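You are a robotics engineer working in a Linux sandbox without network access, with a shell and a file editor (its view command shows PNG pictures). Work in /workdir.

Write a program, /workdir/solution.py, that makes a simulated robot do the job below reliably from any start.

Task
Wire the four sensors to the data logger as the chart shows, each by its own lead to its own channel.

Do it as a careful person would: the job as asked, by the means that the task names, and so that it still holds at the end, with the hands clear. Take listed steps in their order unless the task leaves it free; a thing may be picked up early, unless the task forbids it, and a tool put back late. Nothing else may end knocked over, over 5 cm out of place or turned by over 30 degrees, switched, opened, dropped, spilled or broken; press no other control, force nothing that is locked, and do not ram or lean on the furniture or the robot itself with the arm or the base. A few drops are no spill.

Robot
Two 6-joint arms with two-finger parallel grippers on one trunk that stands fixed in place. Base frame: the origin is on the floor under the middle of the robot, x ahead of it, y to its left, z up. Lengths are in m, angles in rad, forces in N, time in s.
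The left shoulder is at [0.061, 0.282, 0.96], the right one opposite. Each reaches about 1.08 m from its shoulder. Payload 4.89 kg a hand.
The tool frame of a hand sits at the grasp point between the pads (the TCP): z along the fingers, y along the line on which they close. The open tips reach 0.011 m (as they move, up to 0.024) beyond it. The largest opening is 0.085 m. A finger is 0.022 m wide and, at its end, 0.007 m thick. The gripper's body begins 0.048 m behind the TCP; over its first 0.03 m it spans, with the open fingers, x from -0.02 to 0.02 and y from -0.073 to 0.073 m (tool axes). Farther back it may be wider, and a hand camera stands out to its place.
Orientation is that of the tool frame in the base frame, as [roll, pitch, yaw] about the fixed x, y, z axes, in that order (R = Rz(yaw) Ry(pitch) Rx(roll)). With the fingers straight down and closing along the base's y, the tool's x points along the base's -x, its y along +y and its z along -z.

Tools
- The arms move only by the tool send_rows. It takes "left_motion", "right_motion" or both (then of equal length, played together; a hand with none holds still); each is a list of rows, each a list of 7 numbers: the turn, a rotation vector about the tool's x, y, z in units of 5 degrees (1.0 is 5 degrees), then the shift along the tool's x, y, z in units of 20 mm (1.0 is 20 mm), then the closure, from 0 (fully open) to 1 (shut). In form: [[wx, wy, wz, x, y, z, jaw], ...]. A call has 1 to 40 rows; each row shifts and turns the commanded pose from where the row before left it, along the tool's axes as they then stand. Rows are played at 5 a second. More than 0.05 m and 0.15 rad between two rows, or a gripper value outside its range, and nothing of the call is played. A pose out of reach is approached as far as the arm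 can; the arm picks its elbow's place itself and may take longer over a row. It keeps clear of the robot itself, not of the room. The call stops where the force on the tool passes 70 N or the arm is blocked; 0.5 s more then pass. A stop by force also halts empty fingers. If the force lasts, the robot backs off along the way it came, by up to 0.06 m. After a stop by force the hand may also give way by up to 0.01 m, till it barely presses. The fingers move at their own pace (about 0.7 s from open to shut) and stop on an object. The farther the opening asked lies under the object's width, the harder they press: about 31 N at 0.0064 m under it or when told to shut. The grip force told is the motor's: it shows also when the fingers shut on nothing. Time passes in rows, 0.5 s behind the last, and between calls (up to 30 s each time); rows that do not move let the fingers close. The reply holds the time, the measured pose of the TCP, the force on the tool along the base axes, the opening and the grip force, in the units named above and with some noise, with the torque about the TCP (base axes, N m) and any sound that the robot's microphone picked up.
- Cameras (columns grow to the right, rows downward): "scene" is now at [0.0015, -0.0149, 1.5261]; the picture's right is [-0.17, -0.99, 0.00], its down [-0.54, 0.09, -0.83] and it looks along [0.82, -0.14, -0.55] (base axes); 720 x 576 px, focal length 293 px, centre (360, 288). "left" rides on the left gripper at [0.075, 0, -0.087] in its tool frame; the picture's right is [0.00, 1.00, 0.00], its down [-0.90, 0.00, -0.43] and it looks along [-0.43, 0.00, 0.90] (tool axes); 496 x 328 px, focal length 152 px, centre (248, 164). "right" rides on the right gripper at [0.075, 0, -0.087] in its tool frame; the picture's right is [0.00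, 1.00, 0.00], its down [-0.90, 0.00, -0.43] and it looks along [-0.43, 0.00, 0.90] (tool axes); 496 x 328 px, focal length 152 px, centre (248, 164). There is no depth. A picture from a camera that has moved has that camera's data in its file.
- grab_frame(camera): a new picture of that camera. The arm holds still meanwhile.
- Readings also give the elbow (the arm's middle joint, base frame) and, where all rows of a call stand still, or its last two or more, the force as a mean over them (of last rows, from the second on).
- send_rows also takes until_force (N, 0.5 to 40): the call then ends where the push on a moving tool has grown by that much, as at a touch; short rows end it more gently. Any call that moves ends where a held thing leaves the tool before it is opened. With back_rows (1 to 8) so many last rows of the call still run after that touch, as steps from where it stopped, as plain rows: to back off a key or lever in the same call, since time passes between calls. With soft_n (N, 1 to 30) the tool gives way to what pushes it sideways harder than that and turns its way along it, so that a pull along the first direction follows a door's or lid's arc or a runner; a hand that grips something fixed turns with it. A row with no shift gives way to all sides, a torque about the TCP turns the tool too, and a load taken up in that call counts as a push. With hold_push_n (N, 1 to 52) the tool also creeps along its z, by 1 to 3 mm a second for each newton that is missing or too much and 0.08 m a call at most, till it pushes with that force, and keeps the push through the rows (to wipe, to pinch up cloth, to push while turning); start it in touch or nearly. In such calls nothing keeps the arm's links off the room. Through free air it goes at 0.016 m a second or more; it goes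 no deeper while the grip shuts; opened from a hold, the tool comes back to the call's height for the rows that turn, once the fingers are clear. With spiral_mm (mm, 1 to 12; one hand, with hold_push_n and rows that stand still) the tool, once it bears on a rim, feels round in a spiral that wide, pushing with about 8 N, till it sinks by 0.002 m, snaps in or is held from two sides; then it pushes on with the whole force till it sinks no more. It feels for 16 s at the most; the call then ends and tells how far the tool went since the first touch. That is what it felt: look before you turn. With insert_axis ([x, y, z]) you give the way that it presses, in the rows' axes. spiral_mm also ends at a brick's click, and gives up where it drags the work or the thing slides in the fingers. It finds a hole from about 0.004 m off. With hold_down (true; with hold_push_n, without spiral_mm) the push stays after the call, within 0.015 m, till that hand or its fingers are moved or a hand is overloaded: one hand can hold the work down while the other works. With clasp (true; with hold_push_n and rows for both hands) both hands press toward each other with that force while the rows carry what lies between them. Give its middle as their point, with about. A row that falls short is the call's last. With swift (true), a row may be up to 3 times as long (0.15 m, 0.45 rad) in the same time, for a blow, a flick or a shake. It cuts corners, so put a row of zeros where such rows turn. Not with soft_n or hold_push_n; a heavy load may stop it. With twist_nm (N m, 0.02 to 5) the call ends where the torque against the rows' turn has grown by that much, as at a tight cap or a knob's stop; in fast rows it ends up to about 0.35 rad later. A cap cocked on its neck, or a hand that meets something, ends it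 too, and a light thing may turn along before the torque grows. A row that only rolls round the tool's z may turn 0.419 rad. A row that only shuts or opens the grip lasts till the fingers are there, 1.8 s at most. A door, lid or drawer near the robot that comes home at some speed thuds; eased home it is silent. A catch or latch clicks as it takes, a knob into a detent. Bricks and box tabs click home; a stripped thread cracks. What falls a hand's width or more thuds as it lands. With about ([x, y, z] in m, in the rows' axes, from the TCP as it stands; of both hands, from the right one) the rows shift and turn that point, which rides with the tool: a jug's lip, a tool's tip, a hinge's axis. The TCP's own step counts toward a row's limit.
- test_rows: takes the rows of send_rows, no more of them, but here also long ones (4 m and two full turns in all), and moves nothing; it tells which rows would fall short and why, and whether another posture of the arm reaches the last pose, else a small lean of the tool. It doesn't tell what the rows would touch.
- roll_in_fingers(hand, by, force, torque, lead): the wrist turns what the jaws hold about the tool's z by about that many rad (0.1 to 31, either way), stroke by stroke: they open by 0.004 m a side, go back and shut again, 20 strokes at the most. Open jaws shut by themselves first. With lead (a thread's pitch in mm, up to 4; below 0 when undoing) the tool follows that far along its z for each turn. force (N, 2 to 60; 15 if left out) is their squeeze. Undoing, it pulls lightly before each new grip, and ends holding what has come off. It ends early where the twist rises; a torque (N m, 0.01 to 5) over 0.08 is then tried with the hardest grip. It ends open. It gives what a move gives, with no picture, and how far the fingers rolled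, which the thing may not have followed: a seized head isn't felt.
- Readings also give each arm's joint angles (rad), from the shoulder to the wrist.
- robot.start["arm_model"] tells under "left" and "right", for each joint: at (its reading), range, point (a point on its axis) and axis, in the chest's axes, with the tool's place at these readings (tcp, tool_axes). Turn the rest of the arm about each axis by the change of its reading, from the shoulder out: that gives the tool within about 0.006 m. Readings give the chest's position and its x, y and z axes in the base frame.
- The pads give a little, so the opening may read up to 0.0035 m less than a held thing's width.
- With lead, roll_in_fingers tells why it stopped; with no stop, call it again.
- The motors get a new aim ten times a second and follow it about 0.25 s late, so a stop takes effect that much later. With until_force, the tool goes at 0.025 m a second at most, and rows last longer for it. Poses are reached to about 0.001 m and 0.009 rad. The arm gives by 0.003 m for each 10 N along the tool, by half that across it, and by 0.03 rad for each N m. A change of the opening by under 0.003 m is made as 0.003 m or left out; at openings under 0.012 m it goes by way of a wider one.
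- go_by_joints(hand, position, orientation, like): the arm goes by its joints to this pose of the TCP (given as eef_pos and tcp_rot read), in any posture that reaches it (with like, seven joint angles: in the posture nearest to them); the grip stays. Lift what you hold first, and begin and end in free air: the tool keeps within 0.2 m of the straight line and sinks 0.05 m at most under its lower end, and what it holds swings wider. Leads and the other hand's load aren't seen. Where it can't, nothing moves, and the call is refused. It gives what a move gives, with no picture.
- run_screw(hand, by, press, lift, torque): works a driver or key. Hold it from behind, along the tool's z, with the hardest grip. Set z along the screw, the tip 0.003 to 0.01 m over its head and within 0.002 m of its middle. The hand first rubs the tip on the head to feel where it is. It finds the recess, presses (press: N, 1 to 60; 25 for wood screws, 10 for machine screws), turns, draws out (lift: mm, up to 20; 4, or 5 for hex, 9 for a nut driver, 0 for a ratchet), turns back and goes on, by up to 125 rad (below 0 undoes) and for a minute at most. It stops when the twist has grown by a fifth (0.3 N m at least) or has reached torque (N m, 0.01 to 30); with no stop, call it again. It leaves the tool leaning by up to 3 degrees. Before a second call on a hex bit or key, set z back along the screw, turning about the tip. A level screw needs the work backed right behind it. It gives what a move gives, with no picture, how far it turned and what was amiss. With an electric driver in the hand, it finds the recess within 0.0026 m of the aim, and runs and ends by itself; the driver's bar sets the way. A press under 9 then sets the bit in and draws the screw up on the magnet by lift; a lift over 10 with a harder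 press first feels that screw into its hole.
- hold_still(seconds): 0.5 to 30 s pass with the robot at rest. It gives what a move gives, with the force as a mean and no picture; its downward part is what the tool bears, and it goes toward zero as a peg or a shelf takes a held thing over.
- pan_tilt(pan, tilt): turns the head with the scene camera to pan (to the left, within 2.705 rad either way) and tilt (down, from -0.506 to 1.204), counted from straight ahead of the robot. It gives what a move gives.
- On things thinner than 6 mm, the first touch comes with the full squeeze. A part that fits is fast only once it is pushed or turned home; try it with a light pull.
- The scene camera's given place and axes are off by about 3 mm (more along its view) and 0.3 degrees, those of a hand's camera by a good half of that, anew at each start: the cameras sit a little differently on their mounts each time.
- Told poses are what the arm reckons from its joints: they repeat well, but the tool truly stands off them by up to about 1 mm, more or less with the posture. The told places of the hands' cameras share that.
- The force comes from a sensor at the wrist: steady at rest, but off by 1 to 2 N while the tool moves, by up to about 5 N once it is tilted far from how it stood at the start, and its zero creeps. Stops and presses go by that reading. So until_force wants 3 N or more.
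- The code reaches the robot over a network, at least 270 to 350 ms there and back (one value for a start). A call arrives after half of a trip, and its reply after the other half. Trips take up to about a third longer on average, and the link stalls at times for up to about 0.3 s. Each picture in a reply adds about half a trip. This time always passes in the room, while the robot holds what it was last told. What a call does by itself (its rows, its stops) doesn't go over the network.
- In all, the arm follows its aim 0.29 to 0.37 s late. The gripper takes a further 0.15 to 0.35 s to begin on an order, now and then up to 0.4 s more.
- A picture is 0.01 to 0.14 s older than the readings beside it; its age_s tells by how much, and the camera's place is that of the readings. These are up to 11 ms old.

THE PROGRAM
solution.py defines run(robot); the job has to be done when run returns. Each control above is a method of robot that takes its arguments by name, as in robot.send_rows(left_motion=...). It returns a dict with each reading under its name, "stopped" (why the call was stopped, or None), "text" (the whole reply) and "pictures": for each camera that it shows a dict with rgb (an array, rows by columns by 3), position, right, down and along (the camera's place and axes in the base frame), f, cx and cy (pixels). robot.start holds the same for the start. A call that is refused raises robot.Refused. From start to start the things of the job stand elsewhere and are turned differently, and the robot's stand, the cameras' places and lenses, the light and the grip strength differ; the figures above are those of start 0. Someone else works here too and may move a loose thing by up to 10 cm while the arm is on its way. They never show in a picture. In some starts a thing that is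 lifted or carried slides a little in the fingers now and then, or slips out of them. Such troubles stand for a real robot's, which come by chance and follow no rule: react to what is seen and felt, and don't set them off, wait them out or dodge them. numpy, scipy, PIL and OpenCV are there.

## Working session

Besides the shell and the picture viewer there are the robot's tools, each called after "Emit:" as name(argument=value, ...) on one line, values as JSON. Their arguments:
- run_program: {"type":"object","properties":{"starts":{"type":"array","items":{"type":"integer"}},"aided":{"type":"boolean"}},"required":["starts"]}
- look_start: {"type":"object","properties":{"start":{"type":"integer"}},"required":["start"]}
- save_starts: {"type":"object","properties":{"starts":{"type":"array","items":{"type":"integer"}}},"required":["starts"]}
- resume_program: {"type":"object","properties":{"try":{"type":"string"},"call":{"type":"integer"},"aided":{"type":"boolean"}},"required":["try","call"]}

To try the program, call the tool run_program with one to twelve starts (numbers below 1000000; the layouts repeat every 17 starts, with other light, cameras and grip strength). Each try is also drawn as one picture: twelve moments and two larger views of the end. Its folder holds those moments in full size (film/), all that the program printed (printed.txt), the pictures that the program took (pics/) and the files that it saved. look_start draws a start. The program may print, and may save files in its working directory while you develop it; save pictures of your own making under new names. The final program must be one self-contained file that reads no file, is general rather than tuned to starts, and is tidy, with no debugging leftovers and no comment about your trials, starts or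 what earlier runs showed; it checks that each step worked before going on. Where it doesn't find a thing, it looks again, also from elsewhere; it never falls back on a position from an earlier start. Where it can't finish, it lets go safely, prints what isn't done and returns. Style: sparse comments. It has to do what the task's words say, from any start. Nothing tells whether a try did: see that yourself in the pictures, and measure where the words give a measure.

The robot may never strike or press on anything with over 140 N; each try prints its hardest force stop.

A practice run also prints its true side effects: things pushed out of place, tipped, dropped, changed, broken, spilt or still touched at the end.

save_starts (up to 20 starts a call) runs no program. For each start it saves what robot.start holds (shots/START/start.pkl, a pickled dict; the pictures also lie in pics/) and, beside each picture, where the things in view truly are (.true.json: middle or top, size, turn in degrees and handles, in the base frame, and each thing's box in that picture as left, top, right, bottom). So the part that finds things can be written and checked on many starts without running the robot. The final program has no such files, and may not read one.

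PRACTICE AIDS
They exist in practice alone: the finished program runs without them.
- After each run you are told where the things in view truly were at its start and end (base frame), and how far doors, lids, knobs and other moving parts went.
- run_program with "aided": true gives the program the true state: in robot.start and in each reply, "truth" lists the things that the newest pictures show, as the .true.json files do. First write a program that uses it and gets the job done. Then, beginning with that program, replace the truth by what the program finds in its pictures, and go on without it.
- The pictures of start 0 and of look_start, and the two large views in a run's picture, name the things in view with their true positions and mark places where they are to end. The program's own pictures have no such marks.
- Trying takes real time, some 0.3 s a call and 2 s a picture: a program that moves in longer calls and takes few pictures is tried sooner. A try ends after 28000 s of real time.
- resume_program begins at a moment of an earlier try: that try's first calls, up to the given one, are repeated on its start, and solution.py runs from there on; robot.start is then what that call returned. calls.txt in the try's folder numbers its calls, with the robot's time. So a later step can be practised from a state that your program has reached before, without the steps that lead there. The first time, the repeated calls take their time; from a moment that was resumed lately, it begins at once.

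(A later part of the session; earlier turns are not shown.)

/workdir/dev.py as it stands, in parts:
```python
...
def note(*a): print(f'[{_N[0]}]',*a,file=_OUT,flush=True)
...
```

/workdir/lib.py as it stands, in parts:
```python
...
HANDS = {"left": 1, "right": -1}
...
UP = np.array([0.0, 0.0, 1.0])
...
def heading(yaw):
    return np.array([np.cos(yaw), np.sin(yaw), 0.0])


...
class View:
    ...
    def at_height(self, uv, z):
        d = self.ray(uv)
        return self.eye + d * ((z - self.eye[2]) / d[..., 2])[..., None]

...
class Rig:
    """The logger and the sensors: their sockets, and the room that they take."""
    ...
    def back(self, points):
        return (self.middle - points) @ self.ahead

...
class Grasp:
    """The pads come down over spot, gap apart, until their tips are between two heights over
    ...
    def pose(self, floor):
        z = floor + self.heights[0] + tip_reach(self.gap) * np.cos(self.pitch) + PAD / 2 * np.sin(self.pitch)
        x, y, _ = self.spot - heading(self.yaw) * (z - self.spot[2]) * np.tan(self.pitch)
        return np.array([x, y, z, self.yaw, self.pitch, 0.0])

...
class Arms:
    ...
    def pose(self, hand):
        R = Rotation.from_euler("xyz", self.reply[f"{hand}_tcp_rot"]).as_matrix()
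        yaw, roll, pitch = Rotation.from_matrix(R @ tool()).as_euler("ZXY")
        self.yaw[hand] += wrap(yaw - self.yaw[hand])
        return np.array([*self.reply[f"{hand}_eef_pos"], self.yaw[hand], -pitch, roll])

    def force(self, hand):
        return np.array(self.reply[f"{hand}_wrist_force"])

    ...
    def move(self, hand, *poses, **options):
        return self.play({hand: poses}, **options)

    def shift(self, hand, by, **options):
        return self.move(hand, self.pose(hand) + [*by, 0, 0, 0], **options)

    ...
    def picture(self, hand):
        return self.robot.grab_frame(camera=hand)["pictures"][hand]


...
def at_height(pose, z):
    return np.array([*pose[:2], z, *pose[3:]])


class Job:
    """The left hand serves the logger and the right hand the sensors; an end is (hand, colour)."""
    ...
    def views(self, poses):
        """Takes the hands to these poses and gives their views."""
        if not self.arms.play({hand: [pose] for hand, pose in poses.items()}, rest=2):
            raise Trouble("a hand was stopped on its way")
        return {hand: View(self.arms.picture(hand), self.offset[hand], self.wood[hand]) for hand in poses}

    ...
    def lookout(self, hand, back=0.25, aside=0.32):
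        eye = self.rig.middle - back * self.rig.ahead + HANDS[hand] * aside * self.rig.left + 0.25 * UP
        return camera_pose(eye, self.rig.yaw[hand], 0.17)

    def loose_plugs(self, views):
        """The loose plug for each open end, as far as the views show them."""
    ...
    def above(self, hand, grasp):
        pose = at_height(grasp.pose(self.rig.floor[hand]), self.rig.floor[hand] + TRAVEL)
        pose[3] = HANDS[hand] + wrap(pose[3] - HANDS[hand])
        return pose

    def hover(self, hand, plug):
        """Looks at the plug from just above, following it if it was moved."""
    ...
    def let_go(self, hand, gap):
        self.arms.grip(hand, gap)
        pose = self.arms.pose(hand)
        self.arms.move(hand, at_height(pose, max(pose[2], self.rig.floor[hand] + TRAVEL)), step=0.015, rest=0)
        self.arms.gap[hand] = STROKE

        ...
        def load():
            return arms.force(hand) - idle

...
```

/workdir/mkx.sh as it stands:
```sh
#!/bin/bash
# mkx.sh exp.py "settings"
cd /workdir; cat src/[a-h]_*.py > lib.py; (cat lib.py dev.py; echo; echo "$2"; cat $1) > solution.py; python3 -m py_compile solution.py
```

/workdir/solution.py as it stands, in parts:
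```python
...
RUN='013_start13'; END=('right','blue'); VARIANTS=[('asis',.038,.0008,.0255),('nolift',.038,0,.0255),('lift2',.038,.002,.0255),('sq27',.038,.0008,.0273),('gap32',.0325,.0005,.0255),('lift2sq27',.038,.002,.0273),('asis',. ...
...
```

View /workdir/v/a.png

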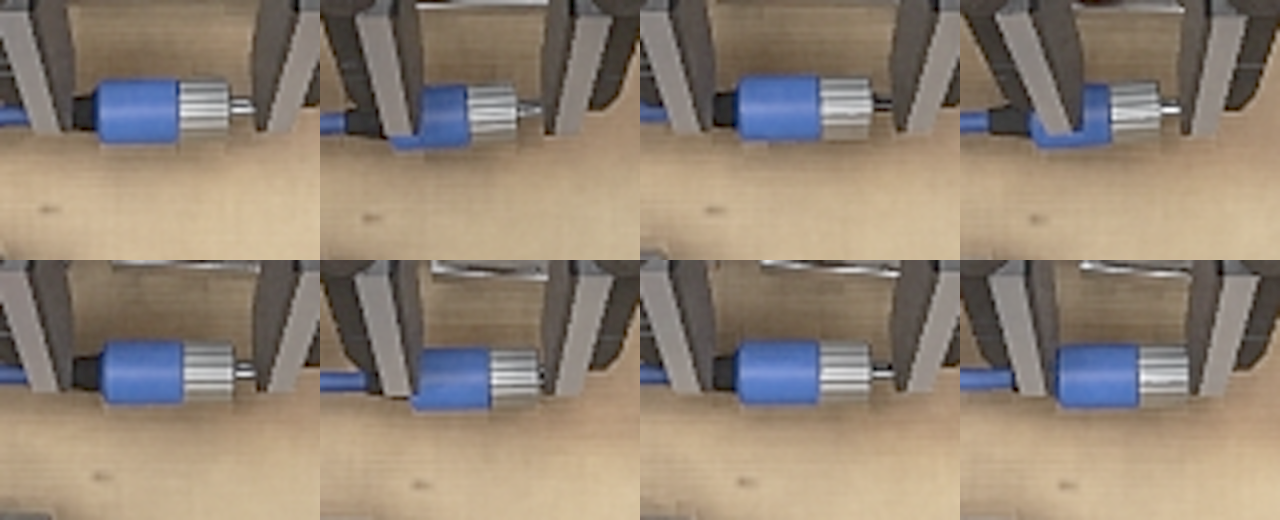

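```bash
cd /workdir; cat > exp3.py <<'E'

import pickle as _p
def run(robot):
    D=_p.load(open(f'/workdir/runs/{RUN}/log.pkl','rb'))
    job=Job(robot); job.offset,job.wood,job.sockets=D['offset'],D['wood'],D['sockets']; job.rig=rig=Rig(D['rows']['left'],D['rows']['right'])
    hand,colour=END; arms=job.arms
    plug=job.loose_plugs(job.views({h:job.lookout(h) for h in HANDS}))[END]
    plug,view=job.hover(hand,plug)
    for name,along,gap,press,way in VARIANTS:
        across=heading(plug.yaw+np.pi/2); across*=np.sign(across@rig.ahead)
        g=Grasp('drag',plug.middle+along*plug.axis+np.sign(way)*0.003*across,np.arctan2(across[1],across[0]),0.0,gap,(0.0,0.02),(0,1))
        high=job.above(hand,g); low=at_height(high,g.pose(rig.floor[hand])[2]); arms.gap[hand]=gap
        arms.move(hand,high,rest=4); arms.move(hand,at_height(low,low[2]+0.02),until_force=6,rest=0); arms.move(hand,low,step=0.0015,until_force=3.5,rest=2)
        h=g.heights[0]+arms.pose(hand)[2]-low[2]; f0=arms.force(hand)
        arms.shift(hand,-press*UP,rest=2); f1=arms.force(hand); arms.picture(hand)
        arms.shift(hand,-way*across,step=0.004,rest=2,until_force=12); f2=arms.force(hand); arms.picture(hand)
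        job.let_go(hand,gap); last=plug
        plug,view=job.hover(hand,plug)
        note(name,f'h {h*1e3:.1f} fz {f0[2]:.1f} {f1[2]:.1f} {f2} way {way}','x',round(rig.back(last.middle)*1e3),'->',round(rig.back(plug.middle)*1e3),round(plug.yaw,2))
E
./mkx.sh exp3.py "RUN='013_start13'; END=('right','blue'); VARIANTS=[('sleeve',-.004,0.0,.0005,.04),('sleeve',-.004,0.0,.0005,-.04),('boot',-.023,0.0,.001,.04),('boot',-.023,0.0,.001,-.04),('cord',-.04,0.0,.0005,.04),('cord',-.04,0.0,.0005,-.03),('ends',0,0.029,.001,.04),('ends',0,0.029,.001,-.03)]"
```

```text
(no output)
```

Emit:
resume_program(try="013_start13", call=115)

```text
start 13: the program ran to its end; ended at 494 s after 95 calls; force stops 0; side effects: none; picture: runs/015_start13/film.png
truly, at the start (base frame, m): green lead middle [0.772, 0.097, 0.744]; green plug middle [0.708, 0.41, 0.747], turned 9.0 degrees; green plug middle [0.821, -0.216, 0.747], turned 178.0 degrees; yellow lead middle [0.727, -0.038, 0.743]; yellow plug middle [0.706, 0.281, 0.747], turned -170.0 degrees; yellow plug middle [0.731, -0.358, 0.747], turned 178.0 degrees; blue lead middle [0.814, -0.083, 0.743]; blue plug middle [0.817, 0.237, 0.747], turned 0.0 degrees; blue plug middle [0.811, -0.404, 0.747], turned 177.0 degrees; red lead middle [0.779, 0.072, 0.744]; red plug middle [0.78, 0.393, 0.747], turned 3.0 degrees; red plug middle [0.77, -0.249, 0.747], turned 180.0 degrees
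truly, at the end (base frame, m): green lead middle [0.74, 0.11, 0.752]; green plug middle [0.708, 0.406, 0.747], turned 9.0 degrees; green plug middle [0.835, -0.056, 0.788], turned -101.0 degrees; yellow lead middle [0.727, -0.038, 0.743]; yellow plug middle [0.706, 0.281, 0.747], turned -169.0 degrees; yellow plug middle [0.731, -0.358, 0.747], turned -179.0 degrees; blue lead middle [0.747, 0.0, 0.752]; blue plug middle [0.835, 0.232, 0.787], turned 75.0 degrees; blue plug middle [0.786, -0.309, 0.747], turned -178.0 degrees; red lead middle [0.758, 0.069, 0.744]; red plug middle [0.782, 0.387, 0.747], turned 1.0 degrees; red plug middle [0.754, -0.249, 0.747], turned -179.0 degrees; channel chart middle [1.115, -0.22, 0.873], turned -77.0 degrees
```

```bash
cd /workdir; cut -c1-150 runs/015_start13/log.txt | grep -v hover
```

```text
[0] sleeve h 13.9 fz 0.9 0.4 [0.4 0.  0.5] way 0.04 x 38 -> 41 -1.54
[0] sleeve h 14.2 fz 0.5 2.7 [ 0.1 -0.1 -0.1] way -0.04 x 41 -> 33 -1.48
[0] boot h 10.3 fz 1.0 2.6 [ 0.6  0.2 -0.1] way 0.04 x 33 -> 42 -1.5
[0] boot h 10.5 fz 0.4 2.2 [-0.6  0.3  0.5] way -0.04 x 42 -> 25 -1.38
[0] cord h 5.0 fz 1.5 2.5 [1.8 0.  3. ] way 0.04 x 25 -> 64 -1.56
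[0] cord h 10.6 fz 0.5 0.4 [-0.1 -0.3  0.4] way -0.03 x 64 -> 63 -1.58
[0] ends h 11.1 fz 1.7 2.7 [ 1.5 -0.3  3. ] way 0.04 x 63 -> 73 -1.63
[0] ends h 11.0 fz 1.2 2.6 [0.1 0.7 3.5] way -0.03 x 73 -> 62 -1.54
```

```bash
cd /workdir; ls; wc -l src/*.py dev.py; cat mk.sh mkx.sh
```

```text
__pycache__
brief.sh
camtrue.pkl
core0.py
dev.py
ed.py
exp1.py
exp2.py
exp3.py
lib.py
mk.sh
mkx.sh
mont.py
mot.py
pc.py
pics
runs
setup.pkl
shots
solution.py
sq.py
src
src_v1
st.py
start0
t1.py
t10.py
t11.py
t12.py
t13.py
t14.py
t15.py
t16.py
t2.py
t3.py
t4.py
t5.py
t6.py
t7.py
t8.py
t9.py
util.py
v
zoom.py
   90 src/a_head.py
   97 src/b_view.py
  133 src/c_rig.py
   99 src/d_plug.py
  104 src/e_grasp.py
   64 src/f_arms.py
  102 src/g_chart.py
  354 src/h_job.py
   48 dev.py
 1091 total
#!/bin/bash
cd /workdir; cat src/[a-h]_*.py > lib.py; cat lib.py dev.py > solution.py; python3 -m py_compile solution.py
#!/bin/bash
# mkx.sh exp.py "settings"
cd /workdir; cat src/[a-h]_*.py > lib.py; (cat lib.py dev.py; echo; echo "$2"; cat $1) > solution.py; python3 -m py_compile solution.py
```

```bash
cd /workdir; cat src/a_head.py src/b_view.py src/c_rig.py
```

```text
"""Wire the four sensors to the data logger as the channel chart shows."""
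from collections import Counter
from dataclasses import dataclass, replace
from functools import cached_property
from itertools import permutations

import cv2
import numpy as np
from PIL import Image, ImageDraw, ImageFont
from scipy.ndimage import map_coordinates
from scipy.optimize import least_squares, minimize
from scipy.spatial import cKDTree
from scipy.spatial.transform import Rotation
from scipy.special import expit

HANDS = {"left": 1, "right": -1}
SENSORS = ("OIL PRESSURE", "THROTTLE", "WHEEL SPEED", "DAMPER TRAVEL")
CHANNELS = ("CH 1", "CH 2", "CH 3", "CH 4", "CH 5")
UP = np.array([0.0, 0.0, 1.0])
BENCH = 0.74
STROKE, PAD = 0.085, 0.022
TRAVEL = 0.115
PITCH = 0.21
GRIP_BACK = 0.006
GIVE = np.array([0.0002, 0.00017, 0.0003])
STEPS = 22

# The hand camera in the tool frame: its place, then its right, down and along.
EYE = np.array([0.075, 0.0, -0.087])
LENS = np.array([[0.0, 1.0, 0.0], [-0.9023, 0.0, -0.431], [-0.431, 0.0, 0.9023]])

# A plug along its axis, measured from its middle: from, to, radius at either end.
PLUG_PARTS = {
    "cord": (-0.032, -0.024, 0.0023, 0.0023),
    "boot": (-0.024, -0.014, 0.0028, 0.0042),
    "sleeve": (-0.014, 0.0035, 0.0069, 0.0069),
    "nut": (0.0035, 0.014, 0.0065, 0.0065),
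}
PLUG_RADIUS, PIN_TIP, SEATED = 0.007, 0.0235, 0.0145
SOCKET_HEIGHT = 0.048

# Against the bench top: log chroma (red/green, blue/green), the share of it from which a tint
# counts, and the least brightness.
HUES = {
    "red": ((0.75, 0.25), 0.25, 0.2),
    "green": ((-0.8, -0.13), 0.22, 0.22),
    "blue": ((-0.5, 0.93), 0.38, 0.18),
    "yellow": ((-0.08, -0.58), 0.25, 0.5),
}
GREY = (-0.2, 0.3)
LUMA = np.float32([0.299, 0.587, 0.114])


def heading(yaw):
    return np.array([np.cos(yaw), np.sin(yaw), 0.0])


def turn(axis, angle):
    return Rotation.from_euler(axis, angle).as_matrix()


def wrap(angle):
    return (angle + np.pi) % (2 * np.pi) - np.pi


def tool(yaw=0.0, pitch=0.0, roll=0.0):
    """Fingers down with the camera trailing; pitch swings the tips ahead, roll to the left."""
    return turn("z", yaw) @ turn("x", roll) @ turn("y", -pitch) @ np.diag([-1.0, 1.0, -1.0])


def ramp(values, zero, one):
    return np.float32(np.clip((values - zero) / (one - zero), 0, 1))


def corners(xs, ys, zs):
    return np.array([(x, y, z) for x in xs for y in ys for z in zs])


def climb(score, start, step):
    """The local maximum of score near start, and its height."""
    simplex = np.vstack([start, start + step * np.eye(len(start))])
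    best = minimize(lambda p: -score(p), start, method="Nelder-Mead",
                    options={"initial_simplex": simplex, "xatol": step / 30, "fatol": 1e-2})
    return best.x, -best.fun


def pick(image, uv):
    return map_coordinates(image, [uv[..., 1], uv[..., 0]], order=1, mode="nearest")


# ---------------------------------------------------------------- pictures

class View:
    """A hand camera's picture; offset is the camera's mounting error in the tool frame."""

    def __init__(self, picture, offset=np.zeros(3), wood=None):
        self.rgb = np.asarray(picture["rgb"], np.float32)
        self.axes = np.array([picture["right"], picture["down"], picture["along"]], float)
        self.R = self.axes.T @ LENS
        self.tcp = np.array(picture["position"], float) - self.R @ EYE
        self.eye = self.tcp + self.R @ (EYE + offset)
        self.f = float(picture["f"])
        self.centre = np.array([picture["cx"], picture["cy"]]) - 0.5
        self.wood = wood

    def project(self, points):
        q = (np.asarray(points, float) - self.eye) @ self.axes.T
        return self.centre + self.f * q[..., :2] / np.maximum(q[..., 2:], 1e-3)

    def ray(self, uv):
        uv = (np.asarray(uv, float) - self.centre) / self.f
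        d = np.concatenate([uv, np.ones(uv.shape[:-1] + (1,))], -1) @ self.axes
        return d / np.linalg.norm(d, axis=-1, keepdims=True)

    def at_height(self, uv, z):
        d = self.ray(uv)
        return self.eye + d * ((z - self.eye[2]) / d[..., 2])[..., None]

    def sample(self, image, points):
        uv = self.project(points).astype(np.float32)
        return cv2.remap(image, uv[..., 0], uv[..., 1], cv2.INTER_LINEAR)

    def outline(self, points):
        mask = np.zeros(self.rgb.shape[:2], np.uint8)
        hull = cv2.convexHull(np.int32(np.clip(self.project(points), -2000, 2000) * 16))
        return cv2.fillConvexPoly(mask, hull, 1, cv2.LINE_8, 4)

    def clear(self):
        """The part of the picture that the open gripper leaves free."""
        mask = np.ones(self.rgb.shape[:2], np.uint8)
        half = np.array([(0, 254), (46, 254), (46, 200), (51, 181), (74, 181), (102, 218),
                         (132, 226), (250, 326), (250, 330), (0, 330)])
        for side in (1, -1):
            cv2.fillPoly(mask, [np.int32(half * [side, 1] + [self.centre[0] + 0.5, 0])], 0)
        return mask

    def wood_colour(self):
        r, g, b = self.rgb.transpose(2, 0, 1)
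        woody = (r > 1.05 * g) & (g > 1.12 * b) & (r < 1.8 * g) & (g < 2.2 * b) & (r > 70)
        woody &= self.clear() > 0
        return np.median(self.rgb[woody], axis=0) if woody.sum() > 2000 else None

    @cached_property
    def tints(self):
        """Per pixel, how far it shows each lead's colour, bare metal or black."""
        log = np.log(cv2.GaussianBlur(self.rgb, (0, 0), 0.9) / self.wood + 0.05)
        a, b = log[..., 0] - log[..., 1], log[..., 2] - log[..., 1]
        light = cv2.GaussianBlur(self.rgb @ LUMA, (0, 0), 0.5) / (self.wood @ LUMA)
        tints = {}
        for colour, ((ca, cb), begin, dimmest) in HUES.items():
            size = np.hypot(ca, cb)
            along, off = (a * ca + b * cb) / size, np.abs(a * cb - b * ca) / size
            tints[colour] = (ramp(along / size, begin, begin + 0.4) * ramp(light, dimmest, 1.5 * dimmest)
                             * ramp(0.45 * along - off, -0.12, 0.0))
        tints["any"] = np.max(list(tints.values()), axis=0)
        tints["black"] = ramp(light, 0.6, 0.25) * (1 - tints["any"])
        tints["metal"] = ramp(np.hypot(a - GREY[0], b - GREY[1]), 0.32, 0.14) * (1 - tints["black"])
        return tints


def camera_offset(views):
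    """The camera's mounting error, from where the edges of the open pads appear."""
    view = views[0]
    grey = cv2.GaussianBlur(np.mean([v.rgb.mean(axis=2) for v in views], axis=0), (0, 0), 0.8)
    down, right = np.gradient(grey)

    def project(points, offset):
        q = (points - EYE - offset[..., None, :]) @ LENS.T
        return view.centre + view.f * q[..., :2] / q[..., 2:]

    edges = (((0.011, 0.048, 0.0094), (0.011, 0.0435, 0.0094)),
             ((0.009, 0.0425, 0.0094), (-0.009, 0.0425, 0.0094)),
             ((-0.011, 0.0425, 0.006), (-0.011, 0.0425, -0.021)))
    lines = np.array([np.linspace(a, b, 10) * [1, side, 1] for a, b in edges for side in (1, -1)])
    du, dv = np.diff(project(lines[:, [0, -1]], np.zeros(3)), axis=1)[:, 0].T
    nu, nv = np.array([-dv, du])[..., None] * (np.sign(lines[:, 0, 1]) / np.hypot(du, dv))[:, None]

    def contrast(offset):
        uv = project(lines, offset[..., None, :])
        steps = (pick(right, uv) * nu + pick(down, uv) * nv).mean(axis=-1)
        return 10 * np.sqrt(np.maximum(steps, 0)).mean(axis=-1)

    steps = np.linspace(-0.008, 0.008, 17)
    grid = corners(steps, steps, steps)
    return climb(contrast, grid[contrast(grid).argmax()], 0.0005)[0]


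# ---------------------------------------------------------------- logger and sensors

def find_logger(views):
    """The foot of the middle of the logger's face and the way into it, or None."""
    masks, seeds = [], []
    for view in views:
        r, g, b = cv2.GaussianBlur(view.rgb, (0, 0), 0.8).transpose(2, 0, 1)
        red = np.uint8((r > 1.7 * g + 8) & (r > 1.7 * b + 8) & (g - b < 0.17 * r))
        solid = cv2.morphologyEx(red, cv2.MORPH_OPEN, np.ones((5, 5), np.uint8))
        red &= cv2.dilate(solid, np.ones((9, 9), np.uint8))
        red = cv2.morphologyEx(red, cv2.MORPH_CLOSE, np.ones((9, 9), np.uint8)) & view.clear()
        masks.append((view, red, view.clear()))
        _, _, stats, middles = cv2.connectedComponentsWithStats(red)
        for area, middle in zip(stats[1:, cv2.CC_STAT_AREA], middles[1:]):
            if area > 200 and view.ray(middle)[2] < -0.15:
                seeds.append(view.at_height(middle, BENCH + 0.055))
    box = corners((0.001, 0.067), (-0.1, 0.1), (0.005, 0.081))

    def overlap(p):
        points = box @ turn("z", 5 * p[2]).T + [p[0], p[1], BENCH]
        both, either = 0, 1
        for view, red, clear in masks:
            shape = view.outline(points)
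            near = cv2.dilate(shape, np.ones((15, 15), np.uint8))
            both += np.count_nonzero(shape & red)
            either += np.count_nonzero(shape & clear | near & red)
        return both / either

    fits = [climb(overlap, np.array([x - 0.02, y, 0.0]), 0.02)
            for x, y, _ in seeds if 0.4 < x < 1.1 and abs(y) < 0.8]
    if not fits:
        return None
    (x, y, yaw), quality = max(fits, key=lambda fit: fit[1])
    return (np.array([x, y, BENCH]), 5 * yaw) if quality > 0.6 else None


def find_sockets(views, foot, yaw, span, count, radius):
    """Left to right, the count roundest spots of the upright plane through foot, or None."""
    ahead, left = heading(yaw), heading(yaw + np.pi / 2)
    images = [np.sqrt(cv2.GaussianBlur(v.rgb, (0, 0), 0.6)) for v in views]
    reach = int(radius * 1000)
    distance = np.hypot(*np.mgrid[-reach - 1:reach + 2, -reach - 1:reach + 2])
    rings = [np.float32(np.clip(1 - abs(distance - r), 0, 1)) for r in range(1, reach + 1)]
    rings = [ring / ring.sum() for ring in rings]

    def round_map(image):
        means = np.array([cv2.filter2D(image, -1, ring) for ring in rings])
        total = cv2.filter2D(image * image, -1, sum(rings) / reach) - means.mean(axis=0) ** 2
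        return means.var(axis=0).sum(axis=-1) / (total.sum(axis=-1) + 0.05)

    angles = np.linspace(0, 2 * np.pi, 32, endpoint=False)[:, None]
    disc = np.linspace(0.001, radius, 14)[:, None, None] * (np.cos(angles) * left + np.sin(angles) * UP)

    def roundness(point):
        shares = []
        for view, image in zip(views, images):
            uv = view.project(point + disc)
            colours = np.array([pick(image[..., k], uv) for k in range(3)])
            shares.append(colours.mean(axis=2).var(axis=1).sum() / (colours.var(axis=(1, 2)).sum() + 0.05))
        return np.mean(shares)

    xs, ys = np.arange(-0.026, 0.0261, 0.002), np.arange(*span, 0.001)
    zs = SOCKET_HEIGHT + np.arange(-0.02, 0.0201, 0.001)
    wall = foot + ys[:, None] * left + zs[:, None, None] * UP
    scores = np.array([np.mean([round_map(v.sample(image, wall + x * ahead))
                                for v, image in zip(views, images)], axis=0) for x in xs])
    scores[:, :12] = scores[:, -12:] = 0
    spots = []
    for _ in range(3 * count):
        i, j, k = np.unravel_index(scores.argmax(), scores.shape)
        scores[:, :, abs(ys - ys[k]) < 0.006] = 0
        spots.append(climb(roundness, wall[j, k] + xs[i] * ahead, 0.001))
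    sockets = []
    for point, quality in sorted(spots, key=lambda spot: -spot[1]):
        if quality > 0.55 and len(sockets) < count and all(abs((point - s) @ left) > 0.025 for s in sockets):
            sockets.append(point)
    if len(sockets) < count:
        return None
    sockets = np.array(sorted(sockets, key=lambda s: -s @ left))
    row = np.linspace(sockets[0], sockets[-1], count)
    return sockets if np.abs(sockets - row).max() < 0.004 else None


class Rig:
    """The logger and the sensors: their sockets, and the room that they take."""

    def __init__(self, channels, sensors):
        self.sockets = {"left": channels, "right": sensors}
        self.yaw = {hand: np.arctan2(*(row[0] - row[-1])[1::-1]) - np.pi / 2
                    for hand, row in self.sockets.items()}
        self.floor = {hand: row[:, 2].mean() - SOCKET_HEIGHT for hand, row in self.sockets.items()}
        self.middle = (channels[0] + sensors[-1]) / 2
        self.ahead = heading(np.mean(list(self.yaw.values())))
        self.left = np.cross(UP, self.ahead)
        self.seated = {}
        # Each block: a socket, its yaw, the extent about that socket and the colours that it shows.
        logger = channels[2], self.yaw["left"]
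        self.blocks = [(*logger, (-0.002, 0.07), 0.101, (-0.043, 0.035), ("red",)),
                       (*logger, (-0.003, 0.08), 0.113, (-0.048, -0.042), ())]
        for socket in sensors:
            sensor = socket, self.yaw["right"]
            self.blocks += [(*sensor, (-0.003, 0.003), 0.035, (-0.048, -0.012), ()),
                            (*sensor, (-0.004, 0.058), 0.037, (-0.048, -0.042), ()),
                            (*sensor, (-0.001, 0.15), 0.017, (-0.012, 0.014), tuple(HUES)),
                            (*sensor, (0.008, 0.06), 0.014, (0.0, 0.034), ())]

    def back(self, points):
        return (self.middle - points) @ self.ahead

    def aside(self, points):
        return (points - self.middle) @ self.left

    def all_blocks(self):
        return self.blocks + [(socket, self.yaw[hand], (-0.04, 0.0), 0.008, (-0.008, 0.008), (colour,))
                              for (hand, colour), socket in self.seated.items()]

    def hits(self, points, margin):
        """Whether any of the points lies in or under a block."""
        for socket, yaw, (near, far), half, (_, top), _ in self.all_blocks():
            x, y, z = ((points - socket) @ turn("z", yaw)).T
            if np.any((x > near - margin) & (x < far + margin) & (abs(y) < half + margin) & (z < top + margin)):
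                return True
        return False

    def free_tint(self, view, colour):
        """The view's tint of that colour, without what the rig shows of it."""
        hidden = np.zeros(view.rgb.shape[:2], np.uint8)
        for socket, yaw, xs, half, zs, colours in self.all_blocks():
            if colour in colours:
                hidden |= view.outline(socket + corners(xs, (-half, half), zs) @ turn("z", yaw).T)
        return view.tints[colour] * (1 - cv2.dilate(hidden, np.ones((3, 3), np.uint8)))
```

```bash
cd /workdir; cat src/d_plug.py src/e_grasp.py
```

```text
# ---------------------------------------------------------------- plugs

@dataclass
class Plug:
    colour: str
    middle: np.ndarray
    yaw: float
    match: float = 0.0

    @property
    def axis(self):
        return heading(self.yaw)


def draw_plug(view, rays, plug):
    """Per ray, the share of its pixel that each part of the plug covers."""
    w, axis = plug.middle - view.eye, plug.axis
    cos = rays @ axis
    sin = np.sqrt(np.maximum(1 - cos ** 2, 1e-3))
    aside = abs(rays @ np.cross(axis, w)) / sin
    along = (rays @ w * cos - w @ axis) / sin ** 2
    soft = 0.45 * (w @ view.axes[2]) / view.f
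    shares, left = {}, 1.0
    for name, (a, b, ra, rb) in list(PLUG_PARTS.items())[::1 if w @ axis > 0 else -1]:
        radius = np.interp(along, (a, b), (ra, rb))
        depth = np.sqrt(np.maximum(radius ** 2 - aside ** 2, 0)) * abs(cos) / sin
        cover = (expit((radius - aside) / soft) * expit((along + depth - a) * sin / soft)
                 * expit((b - along + depth) * sin / soft))
        shares[name] = np.minimum(cover, left)
        left = left - shares[name]
    return shares


def plug_match(view, tint, middles, axes):
    """Near 1 where a coloured sleeve stands out, with a black boot behind it and a bare nut ahead."""
    middles, axes = np.broadcast_arrays(middles[..., None, :], axes[..., None, :])
    side = np.cross(view.eye - middles, axes)
    side /= np.linalg.norm(side, axis=-1, keepdims=True)
    near = np.cross(axes, side)

    def mean(image, alongs, asides, radius):
        along, aside = np.array([(a, s) for a in alongs for s in asides]).T[..., None] / 1000
        lift = np.sqrt(np.maximum((radius / 1000) ** 2 - aside ** 2, 0))
        return pick(image, view.project(middles + along * axes + aside * side + lift * near)).mean(axis=-1)

    sleeve = mean(tint, (-10, -7, -4, -1), (-4.5, 0, 4.5), 7) - 0.6 * mean(tint, (-10, -5, 0), (-12, 12), 0)
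    nut = mean(view.tints["metal"] - tint, (7, 9.5, 12), (-3, 0, 3), 6.5)
    boot = mean(view.tints["black"] - 0.5 * view.tints["metal"], (-22, -20), (-1, 1), 3)
    cord = mean(tint - view.tints["black"], (-28, -31), (0,), 2)
    return 0.4 * sleeve + 0.3 * nut + 0.22 * boot + 0.08 * cord


def fit_plug(view, tint, guess):
    """The plug near the guess whose drawing suits the picture best."""
    v, u = np.nonzero(view.outline(guess.middle + corners(*[(-0.036, 0.036)] * 3)))
    rays = view.ray(np.stack([u, v], axis=-1))
    near = np.linalg.norm(np.cross(rays, guess.middle - view.eye), axis=1) < 0.036
    rays, coloured, black = rays[near], tint[v, u][near], view.tints["black"][v, u][near]

    def moved(p):
        return Plug(guess.colour, guess.middle + [0.01 * p[0], 0.01 * p[1], 0], wrap(guess.yaw + 0.5 * p[2]))

    def misfit(p):
        part = draw_plug(view, rays, moved(p))
        return np.concatenate([coloured - part["sleeve"] - part["cord"], black - part["boot"], 0.7 * p])

    return moved(least_squares(misfit, np.zeros(3), method="lm", xtol=1e-3, ftol=1e-5, max_nfev=150).x)


def find_plugs(view, colour, rig, floor, around=None, reach=0.6):
    """The plugs of that colour that lie on the bench in this view, the clearest first."""
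    around = view.eye if around is None else around
    steps = np.arange(-reach, reach, 0.002)
    grid = np.stack(np.meshgrid(around[0] + steps, around[1] + steps, [floor + PLUG_RADIUS], indexing="ij"), -1)[:, :, 0]
    tint = rig.free_tint(view, colour)
    disc = np.float32(np.hypot(*np.mgrid[-3:4, -3:4]) < 3.1)
    fill = cv2.filter2D(view.sample(tint * view.clear(), grid), -1, disc / disc.sum())
    fill[(rig.back(grid) < -0.16) | (np.linalg.norm(grid - view.eye, axis=-1) > 0.6)] = 0
    yaws = np.arange(24) * np.pi / 12
    axes = np.array([heading(yaw) for yaw in yaws])
    nearby = corners(*[np.linspace(-0.008, 0.008, 9)] * 2, [0.0])
    plugs = []
    for _ in range(12):
        if fill.max() < 0.45:
            break
        spot = grid[np.unravel_index(fill.argmax(), fill.shape)]
        fill[np.linalg.norm(grid - spot, axis=-1) < 0.014] = 0
        middles = (spot + nearby)[:, None] + 0.005 * axes
        match = plug_match(view, tint, middles, axes)
        i, j = np.unravel_index(match.argmax(), match.shape)
        if match[i, j] < 0.35:
            continue
        plug = fit_plug(view, tint, Plug(colour, middles[i, j], yaws[j]))
        plug.match = plug_match(view, tint, plug.middle, plug.axis)
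        if plug.match > 0.6 and all(np.linalg.norm(plug.middle - p.middle) > 0.015 for p in plugs):
            plugs.append(plug)
    return sorted(plugs, key=lambda plug: -plug.match)


# ---------------------------------------------------------------- grasps

def tip_reach(gap):
    """How far the finger tips reach beyond the TCP."""
    return np.sqrt(0.05715 ** 2 - (gap / 2 - 0.0055) ** 2) - 0.0334


def hull(gap):
    """Points on the outside of the gripper, in the tool frame."""
    heights = np.arange(0, 0.11, 0.005)
    levels = (0, 0.008, 0.035, 0.045, 0.09, 0.1)
    across = np.interp(heights, levels, [*(gap / 2 + np.array([0.007, 0.013, 0.015, 0.031])), 0.066, 0.066])
    deep = np.interp(heights, levels, (0.011, 0.011, 0.012, 0.02, 0.02, 0.038))
    points = [corners(np.linspace(-x, x, 5), np.linspace(-y, y, 13), [tip_reach(gap) - h])
              for h, x, y in zip(heights, deep, across)]
    return np.vstack([*points, EYE + corners(*[(-0.007, 0.007)] * 3)])


@dataclass
class Grasp:
    """The pads come down over spot, gap apart, until their tips are between two heights over
    the floor. Then they shut to squeeze, and should stop between two widths."""
    kind: str
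    spot: np.ndarray
    yaw: float
    pitch: float
    gap: float
    heights: tuple
    widths: tuple
    squeeze: float = 0.0

    def pose(self, floor):
        z = floor + self.heights[0] + tip_reach(self.gap) * np.cos(self.pitch) + PAD / 2 * np.sin(self.pitch)
        x, y, _ = self.spot - heading(self.yaw) * (z - self.spot[2]) * np.tan(self.pitch)
        return np.array([x, y, z, self.yaw, self.pitch, 0.0])

    def hits(self, rig, margin=0.003, way=0.0):
        pose = self.pose(BENCH + 0.002)
        return rig.hits(pose[:3] + way + hull(self.gap) @ tool(*pose[3:]).T, margin)

    def crowding(self, points):
        """How many of the points are in the way of the fingers, or under a plug that is to lie flat."""
        x, y, z = ((points - self.spot) @ turn("z", self.yaw)).T
        near = (abs(x) < PAD / 2 + 0.003) & (abs(y) < self.gap / 2 + np.interp(z, (0, 0.01), (0.008, 0.014)))
        if self.kind == "deep":
            near |= (x > 0) & (x < 0.02) & (abs(y) < 0.01)
        return np.count_nonzero(near & (points[:, 2] > BENCH + self.heights[1]))


def deep_grasp(plug):
    """By the sleeve, ready to be plugged in."""
    return Grasp("deep", plug.middle - GRIP_BACK * plug.axis, plug.yaw, PITCH, 0.022, (-0.001, 0.0025), (0.012, 0.0155))


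def shallow_grasps(plug):
    """By the sleeve or the nut, with the tips above the cords that lie beside it."""
    return [Grasp("shallow", plug.middle + along * plug.axis, plug.yaw, 0.0, 0.022, (0.004, 0.009), (0.011, 0.016), 0.01)
            for along in (-GRIP_BACK, 0.0, 0.006, 0.013)]


def end_grasps(plug, rig):
    """By the shoulders of sleeve and nut, with the gripper's narrow side to the rig."""
    across = heading(plug.yaw + np.pi / 2)
    across *= np.sign(across @ rig.ahead)
    yaw = np.arctan2(across[1], across[0])
    square = np.clip(wrap(rig.yaw["left"] - yaw), -0.3, 0.3)
    return [Grasp("ends", plug.middle - back * across, yaw + share * square, pitch, 0.038, (0.007, 0.0135),
                  (0.0266, 0.031), 0.0255)
            for pitch in (0.0, 0.15) for share in (0, 0.5, 1) for back in (0.0, 0.004, 0.008)]


def cord_grasps(plug, cord):
    """By the cord where it lies on the bench, nearest to the plug first."""
    cord = cord[(cord[:, 2] < BENCH + 0.004) & (np.linalg.norm(cord - plug.middle, axis=1) > 0.03)]
    grasps = []
    for point in sorted(cord, key=lambda p: np.linalg.norm(p - plug.middle)):
        near = cord[np.linalg.norm(cord - point, axis=1) < 0.012]
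        if len(near) < 12 or any(np.linalg.norm(point - g.spot) < 0.008 for g in grasps):
            continue
        spot = near.mean(axis=0)
        _, spread, (way, *_) = np.linalg.svd(near - spot, full_matrices=False)
        way *= np.sign(way @ (plug.middle - spot))
        if spread[0] > 2 * spread[1]:
            grasps.append(Grasp("cord", spot, np.arctan2(way[1], way[0]), 0.0, 0.014, (-0.001, 0.0025), (0.0015, 0.007)))
    return grasps


def lead_points(views, rig, around, reach):
    """Per colour, the points on and over the bench that every view shows in that colour."""
    steps = np.arange(-reach, reach, 0.002)
    heights = BENCH + np.array([0.003, 0.008, 0.014, 0.021, 0.029, 0.038, 0.048])
    grid = np.stack(np.meshgrid(around[0] + steps, around[1] + steps, heights), axis=-1).reshape(len(steps), -1, 3)
    seen = [view.sample(view.clear(), grid) > 0 for view in views]
    points = {}
    for colour in HUES:
        shown = np.any(seen, axis=0)
        for k, view in enumerate(views):
            tint = rig.free_tint(view, colour)
            tint = cv2.dilate(tint, np.ones((3, 3), np.uint8)) if k else tint
            shown &= (view.sample(tint, grid) > (0.15 if k else 0.4)) | ~seen[k]
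        points[colour] = grid[shown]
    return points
```

```bash
cd /workdir; cat src/f_arms.py src/g_chart.py
```

```text
# ---------------------------------------------------------------- arms

class Arms:
    """Both hands. A pose is the TCP's x, y, z, then the tool's yaw, pitch and roll."""

    def __init__(self, robot):
        self.robot, self.reply = robot, robot.start
        self.gap = dict.fromkeys(HANDS, STROKE)
        self.yaw = dict.fromkeys(HANDS, 0.0)
        self.snapped = False

    def pose(self, hand):
        R = Rotation.from_euler("xyz", self.reply[f"{hand}_tcp_rot"]).as_matrix()
        yaw, roll, pitch = Rotation.from_matrix(R @ tool()).as_euler("ZXY")
        self.yaw[hand] += wrap(yaw - self.yaw[hand])
        return np.array([*self.reply[f"{hand}_eef_pos"], self.yaw[hand], -pitch, roll])

    def force(self, hand):
        return np.array(self.reply[f"{hand}_wrist_force"])

    def opening(self, hand):
        return self.reply[f"{hand}_opening"]

    def rows(self, hand, poses, step):
        rows, last = [], self.pose(hand)
        for pose in poses:
            change = np.subtract(pose, last)
            count = int(max(np.linalg.norm(change[:3]) / step, np.abs(change[3:]).sum() / (4 * step))) + 1
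            for _ in range(count):
                R, last = tool(*last[3:]), last + change / count
                spin = Rotation.from_matrix(R.T @ tool(*last[3:])).as_rotvec(degrees=True)
                rows.append([*spin / 5, *R.T @ change[:3] / count / 0.02])
        return rows

    def play(self, paths, step=0.03, rest=1, **options):
        """Takes each hand through its poses; tells whether nothing stopped them."""
        rows = {hand: self.rows(hand, poses, step) for hand, poses in paths.items()}
        count = max(map(len, rows.values())) + rest
        for first in range(0, count, 40):
            motions = {f"{hand}_motion": [[*map(float, row), float(1 - self.gap[hand] / STROKE)]
                                          for row in (own + [[0] * 6] * count)[first:min(first + 40, count)]]
                       for hand, own in rows.items()}
            self.reply = self.robot.send_rows(**motions, **options)
            self.snapped |= "snap" in self.reply["text"]
            for hand in paths:
                self.pose(hand)
            if self.reply["stopped"]:
                return False
        return True

    def move(self, hand, *poses, **options):
        return self.play({hand: poses}, **options)

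    def shift(self, hand, by, **options):
        return self.move(hand, self.pose(hand) + [*by, 0, 0, 0], **options)

    def grip(self, hand, gap):
        self.gap[hand] = gap
        self.move(hand, rest=5)

    def picture(self, hand):
        return self.robot.grab_frame(camera=hand)["pictures"][hand]


# ---------------------------------------------------------------- lettering and chart

def wall(middle, R, half_width, half_height):
    """A grid of 40 rows on a face that is seen along the first axis of R."""
    y, z = np.meshgrid(np.arange(half_width, -half_width, -half_height / 20), np.linspace(half_height, -half_height, 40))
    return middle + np.stack([0 * y, y, z], axis=-1) @ R.T


def likeness(ink, text):
    """The best correlation of a patch of lettering with that text, at any likely size."""
    page = Image.new("L", (600, 160))
    ImageDraw.Draw(page).text((300, 80), text, 255, ImageFont.load_default(48), "mm", align="center", stroke_width=1)
    left, top, right, bottom = page.getbbox()
    word = np.float32(page.crop((left - 10, top - 4, right + 10, bottom + 4)))
    ink = cv2.GaussianBlur(ink, (0, 0), 0.7)
    best = -1.0
    for width in ink.shape[1] * np.geomspace(0.62, 1, 17):
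        for stretch in (0.9, 1.0, 1.1, 1.2):
            size = int(width), min(int(stretch * width * word.shape[0] / word.shape[1]), ink.shape[0])
            model = cv2.GaussianBlur(cv2.resize(word, size, interpolation=cv2.INTER_AREA), (0, 0), 1.1)
            best = max(best, cv2.matchTemplate(ink, model, cv2.TM_CCOEFF_NORMED).max())
    return best


def read(inks, texts, least):
    """For each patch of lettering the index of its own text, or None if that isn't clear."""
    scores = np.array([[likeness(ink, text) for text in texts] for ink in inks])
    orders = np.array(list(permutations(range(len(texts)), len(inks))))
    fits = scores[np.arange(len(inks)), orders]
    second, best = fits.sum(axis=1).argsort()[-2:]
    read.log.append((fits[best].min(), np.sum(fits[best] - fits[second])))
    return orders[best].tolist() if fits[best].min() > least and np.sum(fits[best] - fits[second]) > 0.025 else None
read.log = []


def read_labels(views, sockets, yaw, hand):
    """The sockets by the index of the name on their label, or None."""
    if hand == "left":
        texts, sign, up, size = CHANNELS, 1, 0.021, (0.021, 0.009)
    else:
        texts, sign, up, size = [name.replace(" ", "\n") for name in SENSORS], -1, -0.028, (0.04, 0.018)
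    inks = []
    for socket in sockets:
        view = min(views, key=lambda v: np.linalg.norm(v.eye - socket))
        inks.append(view.sample(sign * view.rgb @ LUMA, wall(socket + up * UP, turn("z", yaw), *size)))
    names = read(inks, texts, 0.55)
    return names and dict(zip(names, sockets))


def chart_rows(view):
    """Per lead colour, the middle of its patch on the chart, and the chart's axes; or None."""
    paper = view.tints["metal"] * ramp(view.rgb @ LUMA / (view.wood @ LUMA), 0.4, 0.6)

    def on_paper(shape):
        rim = cv2.dilate(shape, np.ones((7, 7), np.uint8)) > cv2.dilate(shape, np.ones((3, 3), np.uint8))
        return paper[rim].mean() > 0.7

    patches = {}
    for colour in HUES:
        mask = cv2.morphologyEx(np.uint8(view.tints[colour] > 0.5), cv2.MORPH_CLOSE, np.ones((3, 3), np.uint8))
        contours, _ = cv2.findContours(mask, cv2.RETR_EXTERNAL, cv2.CHAIN_APPROX_SIMPLE)
        shapes = [cv2.fillConvexPoly(0 * mask, cv2.convexHull(c), 1) for c in contours if cv2.contourArea(c) > 80]
        shapes = [shape for shape in shapes if on_paper(shape)]
        if not shapes:
            return None
        patches[colour] = max(shapes, key=np.sum)
    rays = {colour: view.ray(np.argwhere(shape).mean(axis=0)[::-1]) for colour, shape in patches.items()}
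    order = sorted(rays, key=lambda colour: -rays[colour][2])
    sight = np.mean(list(rays.values()), axis=0)

    def layout(p):
        R = turn("z", 5 * p[3]) @ turn("y", 5 * p[4])
        return {colour: p[:3] + (1.5 - k) * 0.045 * R[:, 2] for k, colour in enumerate(order)}, R

    def overlap(p):
        rows, R = layout(p)
        shapes = {c: view.outline(middle + corners([0], (-0.045, 0.045), (-0.014, 0.014)) @ R.T)
                  for c, middle in rows.items()}
        return 25 * sum(np.sum(shapes[c] & patches[c]) / np.sum(shapes[c] | patches[c]) for c in order)

    p = np.array([*(view.eye + sight * 0.13 / np.linalg.norm(rays[order[0]] - rays[order[-1]])), 0.0, 0.1])
    for _ in range(3):
        p, percent = climb(overlap, p, 0.02)
    chart_rows.log = p, percent
    return layout(p) if percent > 75 else None


def read_chart(view):
    """Per lead colour, the indices of its sensor's name and its channel's name; or None."""
    found = chart_rows(view)
    if found is None:
        return None
    rows, R = found
    columns = []
    for texts, aside, half, least in ((SENSORS, 0.135, 0.085, 0.55), (CHANNELS, -0.088, 0.042, 0.78)):
        cells = [wall(row + aside * R[:, 1], R, half, 0.02) for row in rows.values()]
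        if min(view.sample(view.clear(), cell).mean() for cell in cells) < 0.9:
            return None
        columns.append(read([view.sample(-view.rgb @ LUMA, cell) for cell in cells], texts, least))
    return dict(zip(rows, zip(*columns))) if all(columns) else None
```

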